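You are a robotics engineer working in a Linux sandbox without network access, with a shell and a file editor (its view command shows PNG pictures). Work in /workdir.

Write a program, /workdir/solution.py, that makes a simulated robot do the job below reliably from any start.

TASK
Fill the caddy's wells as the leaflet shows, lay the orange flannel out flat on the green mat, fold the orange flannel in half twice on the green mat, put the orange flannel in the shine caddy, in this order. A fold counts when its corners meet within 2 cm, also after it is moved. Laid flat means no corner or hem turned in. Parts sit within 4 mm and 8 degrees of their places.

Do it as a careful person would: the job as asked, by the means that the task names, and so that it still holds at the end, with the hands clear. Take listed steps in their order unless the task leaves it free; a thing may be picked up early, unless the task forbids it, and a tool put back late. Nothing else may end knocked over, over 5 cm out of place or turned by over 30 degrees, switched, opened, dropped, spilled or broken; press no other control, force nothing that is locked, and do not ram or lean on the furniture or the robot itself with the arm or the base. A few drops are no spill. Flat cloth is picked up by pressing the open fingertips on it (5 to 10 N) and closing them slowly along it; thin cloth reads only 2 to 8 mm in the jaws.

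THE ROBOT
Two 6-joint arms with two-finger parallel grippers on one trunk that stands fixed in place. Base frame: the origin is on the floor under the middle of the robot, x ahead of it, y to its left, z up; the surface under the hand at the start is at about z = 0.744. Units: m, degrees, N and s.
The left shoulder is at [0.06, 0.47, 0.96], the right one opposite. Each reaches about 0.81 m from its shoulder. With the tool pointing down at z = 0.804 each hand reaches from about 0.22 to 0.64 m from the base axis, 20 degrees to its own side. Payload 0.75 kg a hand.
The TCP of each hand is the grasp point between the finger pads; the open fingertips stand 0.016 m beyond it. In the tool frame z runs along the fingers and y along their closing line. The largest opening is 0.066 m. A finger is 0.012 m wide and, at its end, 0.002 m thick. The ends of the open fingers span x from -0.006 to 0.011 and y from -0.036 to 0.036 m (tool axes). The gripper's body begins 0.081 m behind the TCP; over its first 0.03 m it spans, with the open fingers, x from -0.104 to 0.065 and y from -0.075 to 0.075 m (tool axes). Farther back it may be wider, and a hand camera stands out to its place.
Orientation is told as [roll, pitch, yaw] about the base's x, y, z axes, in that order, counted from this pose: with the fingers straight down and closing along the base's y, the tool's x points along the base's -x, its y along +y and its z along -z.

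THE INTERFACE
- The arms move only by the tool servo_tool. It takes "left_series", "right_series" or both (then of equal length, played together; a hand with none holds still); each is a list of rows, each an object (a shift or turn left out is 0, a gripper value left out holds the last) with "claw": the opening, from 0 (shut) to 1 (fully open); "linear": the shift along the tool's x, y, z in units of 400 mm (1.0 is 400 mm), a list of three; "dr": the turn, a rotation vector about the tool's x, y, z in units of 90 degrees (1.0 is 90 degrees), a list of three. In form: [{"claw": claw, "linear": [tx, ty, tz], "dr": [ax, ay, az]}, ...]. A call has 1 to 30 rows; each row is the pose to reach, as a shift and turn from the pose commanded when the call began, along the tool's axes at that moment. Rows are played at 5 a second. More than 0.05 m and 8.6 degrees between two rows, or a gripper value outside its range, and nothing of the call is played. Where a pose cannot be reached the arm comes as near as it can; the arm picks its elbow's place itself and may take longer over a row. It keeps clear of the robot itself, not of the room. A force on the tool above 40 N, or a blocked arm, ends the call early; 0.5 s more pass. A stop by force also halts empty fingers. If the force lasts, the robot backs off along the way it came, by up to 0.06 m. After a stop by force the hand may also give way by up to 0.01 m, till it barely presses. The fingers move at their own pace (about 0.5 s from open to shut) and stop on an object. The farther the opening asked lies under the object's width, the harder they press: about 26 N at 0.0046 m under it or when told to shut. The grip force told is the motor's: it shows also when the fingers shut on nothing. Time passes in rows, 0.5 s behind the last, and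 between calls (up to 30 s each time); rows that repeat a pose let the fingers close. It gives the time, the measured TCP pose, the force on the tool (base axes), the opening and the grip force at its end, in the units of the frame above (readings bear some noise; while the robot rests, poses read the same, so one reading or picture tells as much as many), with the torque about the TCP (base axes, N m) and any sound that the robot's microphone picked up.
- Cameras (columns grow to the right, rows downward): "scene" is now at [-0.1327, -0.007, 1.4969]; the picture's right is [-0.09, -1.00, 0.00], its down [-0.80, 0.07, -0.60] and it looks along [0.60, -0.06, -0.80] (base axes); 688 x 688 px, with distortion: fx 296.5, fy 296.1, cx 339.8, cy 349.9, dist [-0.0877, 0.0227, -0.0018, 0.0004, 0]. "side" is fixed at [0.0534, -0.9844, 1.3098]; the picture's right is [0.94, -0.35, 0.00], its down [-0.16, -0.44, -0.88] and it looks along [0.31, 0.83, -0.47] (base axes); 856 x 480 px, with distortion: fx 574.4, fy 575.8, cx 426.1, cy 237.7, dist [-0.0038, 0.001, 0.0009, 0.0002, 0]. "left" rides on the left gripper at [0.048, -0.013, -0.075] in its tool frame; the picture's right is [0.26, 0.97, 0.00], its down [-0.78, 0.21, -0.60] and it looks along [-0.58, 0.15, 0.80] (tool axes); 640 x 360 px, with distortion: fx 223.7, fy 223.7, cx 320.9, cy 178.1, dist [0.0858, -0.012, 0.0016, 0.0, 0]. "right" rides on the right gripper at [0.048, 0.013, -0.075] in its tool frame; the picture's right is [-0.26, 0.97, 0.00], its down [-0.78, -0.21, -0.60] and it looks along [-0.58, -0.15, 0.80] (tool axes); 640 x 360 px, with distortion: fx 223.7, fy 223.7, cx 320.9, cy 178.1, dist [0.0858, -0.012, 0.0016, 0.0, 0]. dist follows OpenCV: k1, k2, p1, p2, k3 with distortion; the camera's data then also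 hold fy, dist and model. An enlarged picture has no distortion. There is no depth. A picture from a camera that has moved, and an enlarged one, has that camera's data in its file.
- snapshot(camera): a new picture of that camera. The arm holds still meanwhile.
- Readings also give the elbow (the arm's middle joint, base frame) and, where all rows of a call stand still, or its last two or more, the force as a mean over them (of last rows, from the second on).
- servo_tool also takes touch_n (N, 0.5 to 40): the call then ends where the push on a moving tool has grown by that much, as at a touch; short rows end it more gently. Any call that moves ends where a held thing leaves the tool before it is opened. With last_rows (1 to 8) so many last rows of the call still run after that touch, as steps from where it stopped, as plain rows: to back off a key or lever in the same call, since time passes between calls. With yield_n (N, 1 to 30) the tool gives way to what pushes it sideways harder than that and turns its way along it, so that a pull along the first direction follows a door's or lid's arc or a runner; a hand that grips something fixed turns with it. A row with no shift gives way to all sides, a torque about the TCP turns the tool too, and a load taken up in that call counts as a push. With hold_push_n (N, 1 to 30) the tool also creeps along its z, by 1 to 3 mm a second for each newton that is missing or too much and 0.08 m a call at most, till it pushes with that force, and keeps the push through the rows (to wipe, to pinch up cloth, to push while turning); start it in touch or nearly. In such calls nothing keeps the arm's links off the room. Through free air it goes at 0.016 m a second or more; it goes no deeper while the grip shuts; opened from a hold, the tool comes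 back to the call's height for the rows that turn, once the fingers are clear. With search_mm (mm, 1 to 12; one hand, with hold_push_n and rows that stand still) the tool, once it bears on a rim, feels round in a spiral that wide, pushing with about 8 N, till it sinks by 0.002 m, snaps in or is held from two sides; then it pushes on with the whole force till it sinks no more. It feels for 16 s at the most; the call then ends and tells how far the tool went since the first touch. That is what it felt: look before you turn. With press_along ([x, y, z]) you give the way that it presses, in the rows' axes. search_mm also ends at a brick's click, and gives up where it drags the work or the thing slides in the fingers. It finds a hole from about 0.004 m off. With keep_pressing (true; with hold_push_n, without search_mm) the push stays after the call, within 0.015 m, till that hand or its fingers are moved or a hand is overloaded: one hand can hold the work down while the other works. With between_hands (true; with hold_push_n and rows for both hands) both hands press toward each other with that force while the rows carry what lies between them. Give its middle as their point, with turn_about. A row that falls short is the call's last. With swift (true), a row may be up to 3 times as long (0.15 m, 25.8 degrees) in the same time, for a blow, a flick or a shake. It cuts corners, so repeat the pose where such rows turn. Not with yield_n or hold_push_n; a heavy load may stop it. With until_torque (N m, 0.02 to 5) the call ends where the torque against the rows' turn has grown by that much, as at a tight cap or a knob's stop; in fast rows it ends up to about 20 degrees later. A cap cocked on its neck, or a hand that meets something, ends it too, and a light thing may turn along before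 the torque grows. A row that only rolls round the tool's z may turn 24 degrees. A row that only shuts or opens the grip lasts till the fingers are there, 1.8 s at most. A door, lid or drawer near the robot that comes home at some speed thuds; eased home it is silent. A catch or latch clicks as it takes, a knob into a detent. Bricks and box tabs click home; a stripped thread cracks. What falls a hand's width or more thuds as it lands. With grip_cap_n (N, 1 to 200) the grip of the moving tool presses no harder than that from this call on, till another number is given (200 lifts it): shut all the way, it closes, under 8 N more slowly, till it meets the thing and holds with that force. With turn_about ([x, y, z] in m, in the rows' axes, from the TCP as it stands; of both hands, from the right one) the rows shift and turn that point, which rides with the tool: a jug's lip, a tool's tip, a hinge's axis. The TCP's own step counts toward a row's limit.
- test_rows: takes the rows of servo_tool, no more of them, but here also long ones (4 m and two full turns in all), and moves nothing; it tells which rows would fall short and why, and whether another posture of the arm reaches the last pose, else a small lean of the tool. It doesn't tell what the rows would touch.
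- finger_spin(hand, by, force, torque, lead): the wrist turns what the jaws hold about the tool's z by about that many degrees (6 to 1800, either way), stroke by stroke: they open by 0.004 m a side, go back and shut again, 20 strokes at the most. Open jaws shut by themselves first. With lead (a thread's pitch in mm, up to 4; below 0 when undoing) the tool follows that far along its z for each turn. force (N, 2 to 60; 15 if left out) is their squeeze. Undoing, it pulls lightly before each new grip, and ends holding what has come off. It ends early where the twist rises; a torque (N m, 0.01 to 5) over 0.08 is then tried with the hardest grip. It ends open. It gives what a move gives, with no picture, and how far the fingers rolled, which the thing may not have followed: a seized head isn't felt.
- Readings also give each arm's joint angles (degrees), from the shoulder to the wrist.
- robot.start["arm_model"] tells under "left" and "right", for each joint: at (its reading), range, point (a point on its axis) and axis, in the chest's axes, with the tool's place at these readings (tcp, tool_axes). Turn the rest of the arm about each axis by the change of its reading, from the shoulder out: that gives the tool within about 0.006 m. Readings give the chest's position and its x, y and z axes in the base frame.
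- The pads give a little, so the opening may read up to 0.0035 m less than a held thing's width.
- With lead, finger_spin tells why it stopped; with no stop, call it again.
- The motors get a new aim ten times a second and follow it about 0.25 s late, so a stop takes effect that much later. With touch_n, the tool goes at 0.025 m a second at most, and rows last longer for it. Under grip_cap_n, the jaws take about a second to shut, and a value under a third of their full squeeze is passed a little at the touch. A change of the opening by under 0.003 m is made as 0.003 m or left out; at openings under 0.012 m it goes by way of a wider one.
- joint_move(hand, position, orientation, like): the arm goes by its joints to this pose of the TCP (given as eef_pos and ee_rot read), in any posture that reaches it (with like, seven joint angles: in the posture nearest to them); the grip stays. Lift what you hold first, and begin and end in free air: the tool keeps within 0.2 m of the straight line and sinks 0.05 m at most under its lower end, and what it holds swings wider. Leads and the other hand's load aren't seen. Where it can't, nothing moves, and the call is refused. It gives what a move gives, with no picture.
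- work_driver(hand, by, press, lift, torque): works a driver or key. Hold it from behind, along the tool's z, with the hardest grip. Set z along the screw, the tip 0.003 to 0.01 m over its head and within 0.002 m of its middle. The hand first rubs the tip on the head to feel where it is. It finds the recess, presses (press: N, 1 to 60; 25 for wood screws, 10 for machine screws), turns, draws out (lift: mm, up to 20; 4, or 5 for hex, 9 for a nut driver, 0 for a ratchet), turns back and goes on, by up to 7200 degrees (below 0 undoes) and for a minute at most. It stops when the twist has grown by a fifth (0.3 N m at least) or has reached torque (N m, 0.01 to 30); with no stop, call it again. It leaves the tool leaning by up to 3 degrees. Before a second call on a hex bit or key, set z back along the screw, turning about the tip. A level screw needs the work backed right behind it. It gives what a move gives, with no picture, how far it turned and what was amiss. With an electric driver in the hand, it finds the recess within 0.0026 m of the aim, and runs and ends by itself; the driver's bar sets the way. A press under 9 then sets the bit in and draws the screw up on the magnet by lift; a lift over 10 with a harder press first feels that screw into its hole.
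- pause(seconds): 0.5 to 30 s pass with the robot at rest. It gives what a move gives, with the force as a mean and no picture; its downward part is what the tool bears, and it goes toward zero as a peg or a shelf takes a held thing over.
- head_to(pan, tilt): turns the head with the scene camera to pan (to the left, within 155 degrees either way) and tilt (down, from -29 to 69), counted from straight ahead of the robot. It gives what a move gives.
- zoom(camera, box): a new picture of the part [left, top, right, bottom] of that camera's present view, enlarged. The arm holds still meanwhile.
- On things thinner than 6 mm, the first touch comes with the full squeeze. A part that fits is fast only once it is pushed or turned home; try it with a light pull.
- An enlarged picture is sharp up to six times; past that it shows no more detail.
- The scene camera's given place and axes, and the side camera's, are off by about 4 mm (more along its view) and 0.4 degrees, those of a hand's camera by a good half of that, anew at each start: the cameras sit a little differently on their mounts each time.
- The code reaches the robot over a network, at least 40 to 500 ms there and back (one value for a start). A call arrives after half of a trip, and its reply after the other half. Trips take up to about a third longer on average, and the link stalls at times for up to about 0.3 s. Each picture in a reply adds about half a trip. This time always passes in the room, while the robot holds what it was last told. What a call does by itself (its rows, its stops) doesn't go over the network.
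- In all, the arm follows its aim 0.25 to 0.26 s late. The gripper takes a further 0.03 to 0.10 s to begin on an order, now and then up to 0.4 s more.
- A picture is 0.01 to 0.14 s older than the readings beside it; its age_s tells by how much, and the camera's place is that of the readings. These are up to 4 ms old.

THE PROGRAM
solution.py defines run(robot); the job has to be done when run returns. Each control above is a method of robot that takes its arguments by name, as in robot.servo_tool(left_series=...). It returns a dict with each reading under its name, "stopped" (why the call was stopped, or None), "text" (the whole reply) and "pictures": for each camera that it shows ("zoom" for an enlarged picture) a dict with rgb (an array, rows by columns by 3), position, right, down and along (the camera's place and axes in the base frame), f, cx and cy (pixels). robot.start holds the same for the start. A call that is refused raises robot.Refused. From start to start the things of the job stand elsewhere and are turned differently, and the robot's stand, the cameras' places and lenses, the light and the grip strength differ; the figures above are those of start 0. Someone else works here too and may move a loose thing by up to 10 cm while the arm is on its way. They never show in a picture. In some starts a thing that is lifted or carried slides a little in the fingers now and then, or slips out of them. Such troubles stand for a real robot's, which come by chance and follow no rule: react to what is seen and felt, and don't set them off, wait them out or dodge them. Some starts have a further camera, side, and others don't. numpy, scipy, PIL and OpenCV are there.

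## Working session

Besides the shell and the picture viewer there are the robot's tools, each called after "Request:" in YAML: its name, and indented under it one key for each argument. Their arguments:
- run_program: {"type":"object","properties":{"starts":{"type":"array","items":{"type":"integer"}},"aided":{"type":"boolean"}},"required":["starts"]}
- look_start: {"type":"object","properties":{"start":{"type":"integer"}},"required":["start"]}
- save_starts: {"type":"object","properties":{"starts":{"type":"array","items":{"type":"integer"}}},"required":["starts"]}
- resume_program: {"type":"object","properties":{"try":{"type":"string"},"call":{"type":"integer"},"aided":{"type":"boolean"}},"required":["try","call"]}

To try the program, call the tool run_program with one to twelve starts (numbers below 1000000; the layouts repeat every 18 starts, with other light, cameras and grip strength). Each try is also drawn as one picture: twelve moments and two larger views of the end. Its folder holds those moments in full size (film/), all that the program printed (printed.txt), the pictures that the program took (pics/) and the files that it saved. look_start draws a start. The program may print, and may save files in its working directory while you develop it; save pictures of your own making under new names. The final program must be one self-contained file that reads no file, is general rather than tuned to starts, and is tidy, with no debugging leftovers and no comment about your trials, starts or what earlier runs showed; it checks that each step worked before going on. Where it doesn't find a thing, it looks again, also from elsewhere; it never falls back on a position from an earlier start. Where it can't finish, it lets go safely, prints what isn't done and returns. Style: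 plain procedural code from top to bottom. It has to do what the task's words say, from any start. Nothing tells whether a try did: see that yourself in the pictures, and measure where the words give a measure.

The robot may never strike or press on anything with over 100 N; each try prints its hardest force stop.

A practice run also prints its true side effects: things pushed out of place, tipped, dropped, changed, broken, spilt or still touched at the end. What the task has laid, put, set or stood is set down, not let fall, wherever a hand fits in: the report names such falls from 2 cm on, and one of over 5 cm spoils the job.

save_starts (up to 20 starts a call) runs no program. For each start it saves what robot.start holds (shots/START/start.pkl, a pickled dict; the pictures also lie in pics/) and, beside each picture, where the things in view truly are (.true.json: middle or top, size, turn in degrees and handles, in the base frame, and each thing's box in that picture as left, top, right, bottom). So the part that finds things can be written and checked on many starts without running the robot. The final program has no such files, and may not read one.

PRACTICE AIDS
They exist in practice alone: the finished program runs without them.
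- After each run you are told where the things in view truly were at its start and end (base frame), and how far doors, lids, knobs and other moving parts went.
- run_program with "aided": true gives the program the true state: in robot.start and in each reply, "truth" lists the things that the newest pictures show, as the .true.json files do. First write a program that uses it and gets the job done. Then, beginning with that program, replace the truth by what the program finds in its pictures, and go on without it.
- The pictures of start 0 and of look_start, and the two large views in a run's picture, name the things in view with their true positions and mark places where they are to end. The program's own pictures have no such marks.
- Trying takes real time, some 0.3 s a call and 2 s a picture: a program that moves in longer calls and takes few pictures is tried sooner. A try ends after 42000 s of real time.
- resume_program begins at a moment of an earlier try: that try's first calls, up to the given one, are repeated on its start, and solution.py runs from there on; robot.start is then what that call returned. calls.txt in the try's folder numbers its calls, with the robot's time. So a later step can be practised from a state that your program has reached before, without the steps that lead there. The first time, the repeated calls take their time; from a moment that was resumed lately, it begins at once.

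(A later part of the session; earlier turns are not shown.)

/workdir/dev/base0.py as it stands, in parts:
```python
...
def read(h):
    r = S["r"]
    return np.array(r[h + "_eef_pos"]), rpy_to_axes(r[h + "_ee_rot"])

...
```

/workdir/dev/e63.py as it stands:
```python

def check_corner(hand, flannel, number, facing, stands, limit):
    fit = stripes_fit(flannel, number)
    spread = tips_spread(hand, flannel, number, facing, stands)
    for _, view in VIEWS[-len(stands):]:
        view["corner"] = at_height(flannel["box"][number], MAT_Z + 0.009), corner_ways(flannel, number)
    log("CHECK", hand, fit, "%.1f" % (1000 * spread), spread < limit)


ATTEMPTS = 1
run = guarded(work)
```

```bash
cd /workdir && cat dev/55_corners.py dev/60_fold.py dev/80_job.py
```

```text
# ---------------------------------------------------------------- looking closely at corners

CLOSE_BOX = (256, 105, 384, 177)  # the part of a hand camera's picture between the open fingers
# Leans of the hand, the best first, for a view from above and for one that shows raised corners.
FROM_ABOVE, ASLANT = (-15, -5, 5, 15, 25), (15, 5, 25)


def corner_ways(flannel, number):
    """The ways along both sides from a corner of the box."""
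    return np.array([level(flannel["box"][(number + k) % 4] - flannel["box"][number]) for k in (1, -1)])


def viewpoint(hand, point, facing, leans):
    """A free pose, facing about as asked, in which the hand's camera sees a point between the open fingers."""
    for lean, aside in itertools.product(np.radians(leans), np.radians([0, 15, -15, 30, -30, 45, -45])):
        axes = pitched(facing + aside, lean)
        pose = tips_at(point - 0.062 * axes @ unit(FINGERTIP - state["mount"][hand][0]), axes)
        if is_free(hand, *pose, FULL_OPENING) and within_reach(hand, *shifted(pose, 0.07 * UP)):
            return pose
    raise Trouble("the flannel's corner is out of the hand's sight")


def layers_in(view, corner, ways):
    """Where a close view shows the tip of the top layer, which is the innermost smooth patch, and the cloth's edges."""
    fine, coarse = (np.sqrt(cv2.GaussianBlur(np.float32(view["rgb"]), (0, 0), blur) + 20) for blur in (1.4, 3.5))
    sharpness = np.linalg.norm(np.gradient(fine - coarse, axis=(0, 1)), axis=(0, -1))
    rows, columns = np.indices(sharpness.shape)
    rays = np.stack([columns - view["cx"], rows - view["cy"], 0 * rows + view["f"]], -1) @ camera_axes(view).T
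    points = view["position"] + rays * (corner - view["position"])[2] / rays[..., 2:]
    depths = (points - corner) @ ways.T
    inner = np.clip(depths.min(-1) + 0.005, 0, 0.035) ** 4 * (depths.max(-1) < 0.06)
    smooth = sharpness < 0.03 + 1.7 * np.median(sharpness)
    core = max(patches(opened(~opened(~smooth, 2), 25), 50), key=lambda patch: inner[patch].sum())
    near = cv2.distanceTransform(np.uint8(~core), cv2.DIST_L2, 3) < 7
    top = patches(core | near & opened(smooth, 5), 50)[0]
    warmth = np.log(fine[..., 0] / fine[..., 2])
    warmth -= np.median(warmth[depths.min(-1) < -0.005])
    warm = (warmth > 0.35 * np.percentile(warmth[top], 90)) & (depths.min(-1) > -0.02)
    joined = max(patches(cv2.dilate(np.uint8(top | warm), np.ones((15, 15))), 50), key=lambda patch: patch[top].sum())
    edges = top | joined & warm & (cv2.dilate(sharpness, np.ones((3, 3))) > 0.1)
    state["why"] = top, edges
    return points[top][depths[top].sum(1).argmin()], points[edges]


def outer_tips(view, edges, ways):
    """The outermost tip of the outline at a corner, and the lesser ones if the view is too steep to show shadows."""
    reaches, lanes = -edges @ level(ways.sum(0)), np.round(edges @ level(ways[0] - ways[1]) / 0.0003)
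    order = np.argsort(-reaches)
    outline = order[np.unique(lanes[order], return_index=True)[1]]
    profile = median_filter(reaches[outline], 3)
    peaks = outline[find_peaks(profile - gaussian_filter1d(profile, 4), 0.00035)[0]]
    middle = np.array(view["rgb"].shape[1::-1]) / 2
    in_view = np.all(np.abs(project(view, edges[peaks]) - middle) < middle - 8, 1)
    steep = unit(view["position"] - edges[order[0]])[2] > 0.93
    return edges[np.r_[order[0], peaks[steep & in_view & (reaches[peaks] > reaches.max() - 0.022)]]]


def tips_spread(hand, flannel, number, facing, stands):
    """How far apart a hand's camera sees the layers' tips at a corner of the box, at most, from these stands."""
    corner, ways = at_height(flannel["box"][number], MAT_Z + 0.009), corner_ways(flannel, number)
    poses = [viewpoint(hand, corner + 0.008 * ways.sum(0), facing, leans) for leans in stands]
    approach({hand: poses[0]})
    spreads = []
    for pose in poses:
        go({hand: pose}, step=0.03, jaws=FULL_OPENING)
        view = hand_view(hand, CLOSE_BOX)
        VIEWS[-1][1]["tag"] = "close"; cloth("close")
        top, edges = layers_in(view, corner, ways)
        tips = np.r_[[top], outer_tips(view, edges, ways)]
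        spreads.append(np.linalg.norm(np.cross(tips[:, None] - tips, unit(corner - view["position"])), axis=2).max())
        log("CLOSE %.1f" % (1000 * spreads[-1]))
    go(goals([hand]), 0.05 * UP, step=0.04)
    park([hand])
    return max(spreads)


# ---------------------------------------------------------------- folding

# The way of the hands over the fold: reach beyond it and height, as shares of the cloth between it and the jaws.
FOLD_PATH = np.array([(-0.69, 0.55), (-0.32, 0.81), (0.05, 0.85), (0.42, 0.67), (0.69, 0.39), (0.88, 0.2), (1.0, 0.13)])
PEEL = 0.008  # how much higher and further they go with two layers
FINE_CELL = 0.0004


def look_beyond(start, near, far, width):
    """An enlarged view of the bench between two reaches beyond a frame, and that region's low and high corner."""
    middle = from_frame(start, [(near + far) / 2, 0.0, 0.0])
    region = corners_of(np.r_[middle[:2], start[2]], ((far - near) / 2, width / 2), CLOTH_Z)
    return scene_zoom(region), region.min(0), region.max(0)


def on_mat(point, half):
    """The place nearest to a point where a cloth, this long and wide from its middle, lies on the mat."""
    room = MAT_HALF - np.r_[half, 0.0]
    return from_frame(state["mat"], np.clip(to_frame(state["mat"], point), 0.012 - room, room - (0.001, 0.01, 0.0)))[:2]


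def draw_taut(flannel, hold):
    """Pulls the flannel toward the robot by the held hem. Gives the frame midway between the hands."""
    aside = on_mat(flannel["middle"], flannel["sides"][1:3] / 2)[1]
    start = np.array([min(0.275, state["mat"][0] - 0.087), aside, state["mat"][2]])
    carry_hem(start, [(0.025, 0.022), (0.0, 0.022)], hold, 0.01)
    settle(HANDS, 0.002, 1)
    return start


def fold_line(start, span, doubled):
    """The point of the taut flannel's middle stripe that lies beyond the left hand, and the bearing to fold it along.

    That is square to the stripe. The doubled flannel is folded along its length, so that its open corners meet."""
    flannel = map_flannel(*look_beyond(start, 0.07, 0.28, span + 0.11))
    VIEWS[-1][1]["tag"] = "look taut"; cloth("taut")
    if flannel is None:
        raise Trouble("the held flannel was not seen")
    flannel["middle"] = from_frame(start, [FLANNEL / 2 - HEM, 0.0, CLOTH_Z])
    bearings = [start[2] + np.radians(about + np.arange(-12, 12, 0.25)) for about in (0, 90)]
    across, along = (middle_line(flannel, fan)[0] for fan in bearings)
    point = tips_of("left")[:2] - across[:2] * (across @ at_height(tips_of("left"), 1.0))
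    log("FOLD LINE", point, "across %.1f along %.1f" % (math.degrees(bearing(across)), math.degrees(bearing(along)) - 90))
    return at_height(point, MAT_Z), bearing(along) - math.pi / 2 if doubled else bearing(across)


def layer_left(start, span):
    """Whether some of the flannel stayed behind where the hands have lifted its hem."""
    view = look_beyond(start, 0.0, 0.05, span + 0.08)[0]
    VIEWS[-1][1]["tag"] = "look lifted"; cloth("lifted")
    glow = tints_at(view, from_frame(start, level_grid((0.0, -0.09), (0.05, 0.09), CELL, CLOTH_Z)))[2]
    log("LEFT %.0f" % opened(glow > 0.6, 5).sum())
    return opened(glow > 0.6, 5).sum() * CELL ** 2 > 0.0008


def fold_path(ends, lengths, yaw, pitch, peel):
    """Poses of the hands on their way over the fold to two ends. With a peel, they go higher and roll the fold on."""
    peels = peel * np.interp(FOLD_PATH[:, 1], (FOLD_PATH[-1, 1], FOLD_PATH[:, 1].max()), (0, 1))
    ahead = heading(yaw)
    return [hem_poses(ends + np.outer(lengths, (reach - 1) * ahead + height * UP) + more * (ahead + UP), yaw, pitch)
            for (reach, height), more in zip(FOLD_PATH, peels)]


def shortfall(view, frame):
    """By how much the held corners will fall short of the far ones, as their stripe and that far edge show."""
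    grid = level_grid((-0.075, -0.05), (0.06, -0.02), CELL, CLOTH_Z)
    warmth, redness, _ = tints_at(view, from_frame(frame, grid))
    reaches, is_cloth = grid[:, 0, 0], warmth > 0.5
    if is_cloth.mean() < 0.3:
        return 0.0
    bare = opened(~is_cloth, 5) & (reaches > 0.004)[:, None] | (reaches > 0.055)[:, None]
    edge = np.median(reaches[bare.argmax(0)])
    contrast = line_contrast(stripes_in(warmth, redness, is_cloth).T)[:, reaches[7:-7] < -0.018]
    stripe = np.median([reaches[7 + part.mean(0).argmax()] for part in np.array_split(contrast, 3)])
    return edge - stripe - 0.068


def sidestep(view, frame):
    """How far to the left the held corners have to go, so that the stripe that runs over the fold lies on itself."""
    grid = level_grid((-0.075, -0.07), (0.04, -0.002), CELL, CLOTH_Z + 0.004)
    warmth, redness, _ = tints_at(view, from_frame(frame, grid))
    is_cloth = warmth > 0.5
    if is_cloth.mean() < 0.3:
        return 0.0
    contrast = line_contrast(stripes_in(warmth, redness, is_cloth) * is_cloth) * is_cloth[:, 7:-7]
    profiles = np.array([contrast[rows].sum(0) / max(is_cloth[rows].sum(0).max(), 5)
                         for rows in (slice(0, 25), slice(35, 60), slice(85, 115))])
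    clear = profiles.max(1) > 0.035
    behind, held, lying = np.where(clear, grid[0, 7 + profiles.argmax(1), 1], -0.058)  # there the picture ends
    return 0.8 * (lying - held + 1.5 * (behind - held) + 0.006) * clear[:2].all()


def lay_on_corners(ends, lengths, yaw, pitch):
    """Takes the held hem over the fold again till the left hand's camera shows it over the far one.

    Just pulling it there would drag the whole flannel."""
    peel = PEEL
    for tolerance in (0.0045, 0.005, 0.006, 0.008):
        view, frame = hand_view("left"), np.r_[tips_of("left")[:2], yaw]
        VIEWS[-1][1]["tag"] = "s laid"; cloth("laid")
        short = np.clip(shortfall(view, frame), -0.02, np.clip(leaflet_room(ends[0]) - 0.018, 0.0, 0.015))
        aside = np.clip(sidestep(view, frame), -0.012, 0.012)
        log("MISFIT short %.1f aside %.1f" % (1000 * short, 1000 * aside))
        if max(abs(short), abs(aside)) < tolerance:
            return
        pivot, angle = ends[0] - lengths[0] * heading(yaw), aside / lengths[0]
        ends = pivot + (ends - pivot) @ turn(UP * angle).T + short * heading(yaw)
        yaw, peel = yaw + angle / 2, np.clip(peel + 1.5 * short, -0.015, 0.035)
        path = fold_path(ends, lengths, yaw, pitch, peel)
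        follow_both(path[-2:1:-1] + path[3:], 0.015)
        settle(HANDS, 0.0015, 2)


def fold(flannel, gaps, pitch, doubled):
    """Both hands pinch the near hem, these gaps from its ends, and carry it onto the far one.

    Each goes to its mirror image beyond the fold: the cloth doesn't shear, so any other way would skew the fold."""
    spots = near_spots(flannel, gaps)
    span = line_of(spots["left"][0], spots["right"][0])[2]
    roll = (4.0 + state["repeats"]) * doubled  # so the outer finger gets under the lower layer too
    grips = (hem_grips(spots, pitch, roll=roll, depth=depth) for depth in np.arange(0.01, 0.026, 0.003))
    poses = next(filter(None, grips), None)
    if poses is None:
        raise Trouble("the flannel's hem is out of reach")
    if not pinch_hem(poses, spots):
        return
    start = draw_taut(flannel, (span, pitch))
    point, yaw = fold_line(start, span, doubled)
    tips = np.array([at_height(tips_of(hand), MAT_Z) for hand in HANDS])
    lengths = np.clip((point - tips) @ heading(yaw), 0.075, 0.13)
    log("LENGTHS", np.round(1000 * lengths))
    ends = tips + np.outer(2 * lengths + 0.005 * doubled, heading(yaw))
    path = fold_path(ends, lengths, yaw, pitch, PEEL * doubled)
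    follow_both(path[:1], 0.015)
    if doubled and layer_left(start, span) or not holding(HANDS):
        carry_hem(start, [(0.0, 0.022), (-0.01, 0.012)], (span, pitch), 0.015)
    else:
        follow_both(path[1:], 0.015)
        settle(HANDS, 0.0015, 2)
        if doubled:
            lay_on_corners(ends, lengths, yaw, pitch)
        peek(HANDS, "laid")
    let_go(HANDS)


def first_fold(flannel):
    fold(flannel, (0.016, 0.016), FACE_TO_FACE, False)


def second_fold(flannel):
    """The left hand keeps so near the closed edge that it stands on both layers, whichever of them is the wider."""
    if state["repeats"]:  # a pinch that missed a layer has drawn the flannel too near
        turn_strip(flannel)
        release()
        flannel = seen("look turn_strip")[0]
        if not is_lengthwise(flannel):
            return
    fold(flannel, (flannel["sides"][2] - 0.111, 0.014), BACK_TO_BACK, True)


def stripe_misses(flannel, number, parts):
    """How much too far from a corner of the box the top layer's stripes run, along each side, in so many parts."""
    corner, ways = flannel["box"][number], corner_ways(flannel, number)
    lines = corner + np.array([[0.115 * ways[1], 0.025 * ways[1]], [0.025 * ways[0], 0.115 * ways[0]]])
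    return np.array([stripe_depths(flannel, start, end, parts, 0.042) for start, end in lines]) - FIRST_STRIPE


def top_corner(flannel, number, height):
    """Where a corner of the top layer belongs, at a height over the mat, as its stripes tell."""
    point = flannel["box"][number] + (stripe_misses(flannel, number, 1)[:, 0] + 0.004) @ corner_ways(flannel, number)
    return point + height * (state["lens"]["position"] - point) / (state["lens"]["position"] - point)[2]


def corner_spot(flannel, number, height, way):
    """The spot at a top corner's end of the hem that lies across the side to the next corner (way 1) or last (-1)."""
    inward, along = corner_ways(flannel, number)[::way]
    return top_corner(flannel, number, height) + 0.013 * along, inward


def stroke_strip(flannel):
    stroke_hem(top_corner(flannel, FAR_LEFT, 0.003), top_corner(flannel, FAR_RIGHT, 0.003), FACE_TO_FACE)


def crimp_strip(flannel):
    """Only the corner that will lie inside. The other is taken better while it is a little raised."""
    crimp(*corner_spot(flannel, FAR_RIGHT, 0.003, -1))


def strip_frame(flannel):
    """The frame of the doubled flannel, with x from its closed edge to its open one."""
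    return flannel["frame"] + [0.0, 0.0, math.pi / 2 * (flannel["sides"][0] < flannel["sides"][1])]


def turn_strip(flannel):
    """Presses both hands on the doubled flannel and turns it, so that its closed edge lies on the right.

    The right hand presses more firmly, as it tends to rise while it reaches out."""
    end = np.r_[on_mat([0.425, 0.0, 0.0], (FLANNEL / 2, FLANNEL / 4)), state["mat"][2] + math.pi / 2 + 0.06]
    path = [side_by_side({hand: (from_frame(frame, [-0.01, 0.1 * SIDE[hand], MAT_Z + 0.004]), frame[2],
                                 8 * outward(hand, np.r_[frame[:2], 0.0])) for hand in HANDS})
            for frame in np.linspace(strip_frame(flannel), end, 9)]
    approach(path[0])
    go(path[0], 0.03 * UP, step=0.02, jaws=0.0)
    press(path[0], 4.0 + 1.5 * state["repeats"])
    bear_down(["right"], 5.5 + 2.5 * state["repeats"])
    follow_both(path[1:], 0.008)
    rise(HANDS, 0.06 * UP)


def stroke_packet(flannel):
    stroke_hem(top_corner(flannel, FAR_LEFT, 0.007), top_corner(flannel, FAR_RIGHT, 0.007), BACK_TO_BACK)


def turn_packet(flannel):
    """Presses both fingertips on the twice folded flannel, draws it near and turns its open corner toward the robot."""
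    start = flannel["box"].mean(0)
    end = np.r_[on_mat([min(0.42, state["mat"][0] + 0.04), -0.08, 0.0], (0.095, 0.095)), CLOTH_Z]
    facing = bearing(outward("right", start)) - 0.25
    path = [pressing("right", start + math.sin(angle) * (end - start), facing + angle)
            for angle in np.linspace(0, math.pi / 2, 9)]
    if None in path:
        raise Trouble("the folded flannel is out of reach")
    approach({"right": path[0]})
    go({"right": path[0]}, 0.03 * UP, step=0.02, jaws=FULL_OPENING)
    press({"right": path[0]}, 4.0)
    follow({"right": path[1:]}, step=0.008)
    state["open corner"] = heading(0.7 * math.pi)
    rise(["right"], 0.06 * UP)


def crimp_packet(flannel):
    crimp(*corner_spot(flannel, open_corner(flannel), 0.007, 1))


def open_corner(flannel):
    """The number of the corner of the box where the flannel's own corners meet."""
    return np.argmax(flannel["box"] @ state["open corner"])


def has_shape(flannel, share, width, length):
    """Whether the flannel covers this share of its area, in a rectangle of about this size."""
    return (abs(flannel["area"] / FLANNEL ** 2 - share - 0.025) < 0.05 and flannel["gaps"].max() < 0.028
            and np.abs(flannel["sides"] - [width, length] * 2 - 0.004).max() < 0.028)


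def lies_on_mat(flannel):
    return overhang(flannel["box"]) < 0.025


def has_flap(flannel):
    """Whether an edge runs slantwise over the top of the twice folded flannel."""
    grid = level_grid((0.022, 0.022), flannel["sides"][1::-1] - 0.022, FINE_CELL, 0.0)
    points = flannel["box"][FAR_LEFT] + grid[..., :2] @ corner_ways(flannel, FAR_LEFT)
    shade = sample(log_colours(flannel["view"], 0.5)[..., :2].mean(-1), project(flannel["view"], points))
    slopes = np.abs(np.gradient(cv2.GaussianBlur(shade, (0, 0), 1.0)))
    return np.sum(slopes.min(0) > 0.02) * FINE_CELL ** 2 > 0.00015


def stripes_fit(flannel, number):
    """Whether the outline fills a corner of the box, and the top layer's stripes put its own corner there too."""
    misses = np.median(stripe_misses(flannel, number, 3), 1)
    log("STRIPES", number, np.round(1000 * misses), "gap %.0f" % (1000 * flannel["gaps"][number]))
    return max(np.linalg.norm(misses), flannel["gaps"][number]) < 0.018 + state["leeway"]


def is_doubled(flannel):
    return lies_on_mat(flannel) and (has_shape(flannel, 0.5, FLANNEL, FLANNEL / 2)
                                     or has_shape(flannel, 0.5, FLANNEL / 2, FLANNEL))


def is_lengthwise(flannel):
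    return is_doubled(flannel) and abs(strip_frame(flannel)[2] - state["mat"][2] - math.pi / 2) < 0.14


def is_quartered(flannel):
    return has_shape(flannel, 0.25, FLANNEL / 2, FLANNEL / 2)


def is_packet(flannel):
    """Whether the twice folded flannel lies on the mat as a plain square."""
    return (is_quartered(flannel) and lies_on_mat(flannel) and flannel["sides"].max() < FLANNEL / 2 + 0.021
            and not has_flap(flannel))


def check_corner(hand, flannel, number, facing, stands, limit):
    """Makes sure that the layers meet within a limit at a corner of the box."""
    if not stripes_fit(flannel, number):
        raise Trouble("the flannel's layers lie askew")
    spread = tips_spread(hand, flannel, number, facing, stands)
    if spread > limit + state["leeway"]:
        raise Trouble(f"the flannel's corners show {1000 * spread:.0f} mm apart")


def check_hems(flannel):
    """The right corner will be hidden inside, and if it is tucked under, it lies farther off than it shows."""
    for hand, number, limit in (("right", FAR_RIGHT, 0.0145), ("left", FAR_LEFT, 0.02)):
        check_corner(hand, flannel, number, bearing(outward(hand, flannel["box"][number])), [FROM_ABOVE], limit)


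def check_packet(flannel):
    number = open_corner(flannel)
    facing = bearing(corner_ways(flannel, number).sum(0)) + 0.55
    check_corner("right", flannel, number, facing, [ASLANT, FROM_ABOVE], 0.018)


# ---------------------------------------------------------------- the job

TASKS = ("fill the caddy's wells", "lay the flannel flat on the mat", "fold it twice", "put it in the caddy")
# Steps with the flannel, each between the test of what it needs and the test of its outcome.
FIRST_FOLD = ((is_flat, first_fold, is_doubled), (is_doubled, stroke_strip, is_doubled),
              (is_doubled, crimp_strip, is_doubled))
SECOND_FOLD = ((is_doubled, turn_strip, is_lengthwise), (is_lengthwise, second_fold, is_quartered),
               (is_quartered, stroke_packet, is_quartered), (is_quartered, turn_packet, is_quartered),
               (is_quartered, crimp_packet, is_packet))
STOWING = ((is_packet, stow, is_stowed),)
ATTEMPTS = 13


def get_ready():
    """Finds the mat and the caddy, and measures how the hands differ from their readings."""
    park(HANDS)
    survey()
    for hand in HANDS:
        calibrate(hand)
        park([hand])
    state["ready"] = True


def carry_out(steps, flannel):
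    """Takes steps in turn, and repeats one that fell short as long as the flannel allows. Gives the flannel's map."""
    for as_needed, step, as_wanted in steps:
        for repeats in range(3):
            state["repeats"] = repeats
            step(flannel)
            release()
            flannel = seen("look " + step.__name__)[0]
            if as_wanted(flannel):
                break
            log("NOT", as_wanted.__name__)
            if repeats == 2 or not as_needed(flannel):
                raise Trouble(f"the flannel did not lie as it should after {step.__name__}")
    return flannel


def fold_and_put_away():
    """Lays the flannel flat, folds it twice and puts it in the caddy. Spoilt folds are shaken out first."""
    if state["done"] > 1:
        hang_out(look_at_flannel(), state["open corner"])
        release()
    state["done"] = 1
    flannel = lay_flat()
    state["done"], state["open corner"] = 2, heading(math.pi / 4)
    check_hems(carry_out(FIRST_FOLD, flannel))
    check_packet(carry_out(SECOND_FOLD, seen("look checked")[0]))
    state["done"] = 3
    check_packet(carry_out(STOWING, seen("look checked")[0]))
    state["done"] = 4


def do_the_rest():
    """Does what is not done yet, and makes sure at the end that the wells are still filled."""
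    if not state["ready"]:
        get_ready()
    if state["done"] == 0:
        fill_wells()
    if state["done"] < len(TASKS):
        fold_and_put_away()
    fill_wells()


def let_go_safely():
    """Sets down a part or lays down the flannel, if a hand holds it, and clears the hands away."""
    for hand in HANDS:
        if opening(hand) > 0.015 and state["readings"][hand + "_finger_force"] > 10:
            for _ in range(2):
                play({hand: [state["aim"][hand]] * 25}, **push_down([hand], 3.0))
                take_stock(hand)
            withdraw(hand, PARTS[0])
    release()


def work(robot):
    begin(robot)
    state.update(ready=False, done=0, filled=[])
    for attempt in range(ATTEMPTS):
        # The margin that is kept under the allowed 2 cm shrinks as attempts run out.
        state["leeway"] = 0.002 * (attempt / (ATTEMPTS - 1)) ** 2
        try:
            do_the_rest()
            return
        except Exception as trouble:
            print("A step failed:", trouble)
            log("FAILED", trouble if isinstance(trouble, Trouble) else __import__("traceback").format_exc())
            with contextlib.suppress(Trouble, robot.Refused):
                let_go_safely()
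    undone = TASKS[:len(state["filled"]) < len(PARTS)] + TASKS[max(state["done"], 1):]
    print("Not done:", "; ".join(undone) or "the last look at the wells")
```

```bash
cd /workdir && sed -i 's|0.002 \* (attempt / (ATTEMPTS - 1)) \*\* 2|0.0023 * (attempt / ATTEMPTS) ** 2|' dev/80_job.py && dev/build.sh dev/_cache.py dev/e63.py && grep -n "leeway" solution.py && python3 -c "import ast;ast.parse(open('solution.py').read())" && cat dev/build.sh && grep -n "^import\|^from" solution.py && cat dev/unused.py | head -40
```

```text
2943 solution.py
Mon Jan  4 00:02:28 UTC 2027
UNDEFINED []
2657:    return max(np.linalg.norm(misses), flannel["gaps"][number]) < 0.018 + state["leeway"]
2684:    if spread > limit + state["leeway"]:
2817:        state["leeway"] = 0.0023 * (attempt / ATTEMPTS) ** 2
#!/bin/bash
# build.sh exp.py -> dev build with logging; build.sh -> final
cd /workdir
if [ -n "$1" ]; then cat dev/[1-8][0-9]_*.py dev/dbg.py "$@" > solution.py; else cat dev/[1-9][0-9]_*.py > solution.py; fi
python3 -m py_compile solution.py && wc -l solution.py; date
python3 dev/names.py
2:import contextlib
3:import itertools
4:import math
5:import re
7:import cv2
8:import numpy as np
9:from scipy.ndimage import gaussian_filter1d, maximum_filter1d, median_filter
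10:from scipy.optimize import least_squares
11:from scipy.signal import find_peaks
12:from scipy.spatial.transform import Rotation
2830:import pickle, time, copy, base64, zlib
import ast,re
src=open('/workdir/solution.py').read(); t=ast.parse(src)
for f in t.body:
    if isinstance(f,ast.FunctionDef):
        st={n.id for n in ast.walk(f) if isinstance(n,ast.Name) and isinstance(n.ctx,ast.Store)}|{a.arg for a in f.args.args}
        ld={n.id for n in ast.walk(f) if isinstance(n,ast.Name) and isinstance(n.ctx,ast.Load)}
        if st-ld-{'_'}: print(f.name,st-ld-{'_'})
keys=set(re.findall(r'(?:flannel|state)\["([^"]+)"\]',src))
print([k for k in keys if src.count('"%s"'%k)<2 and k+'=' not in src])
```

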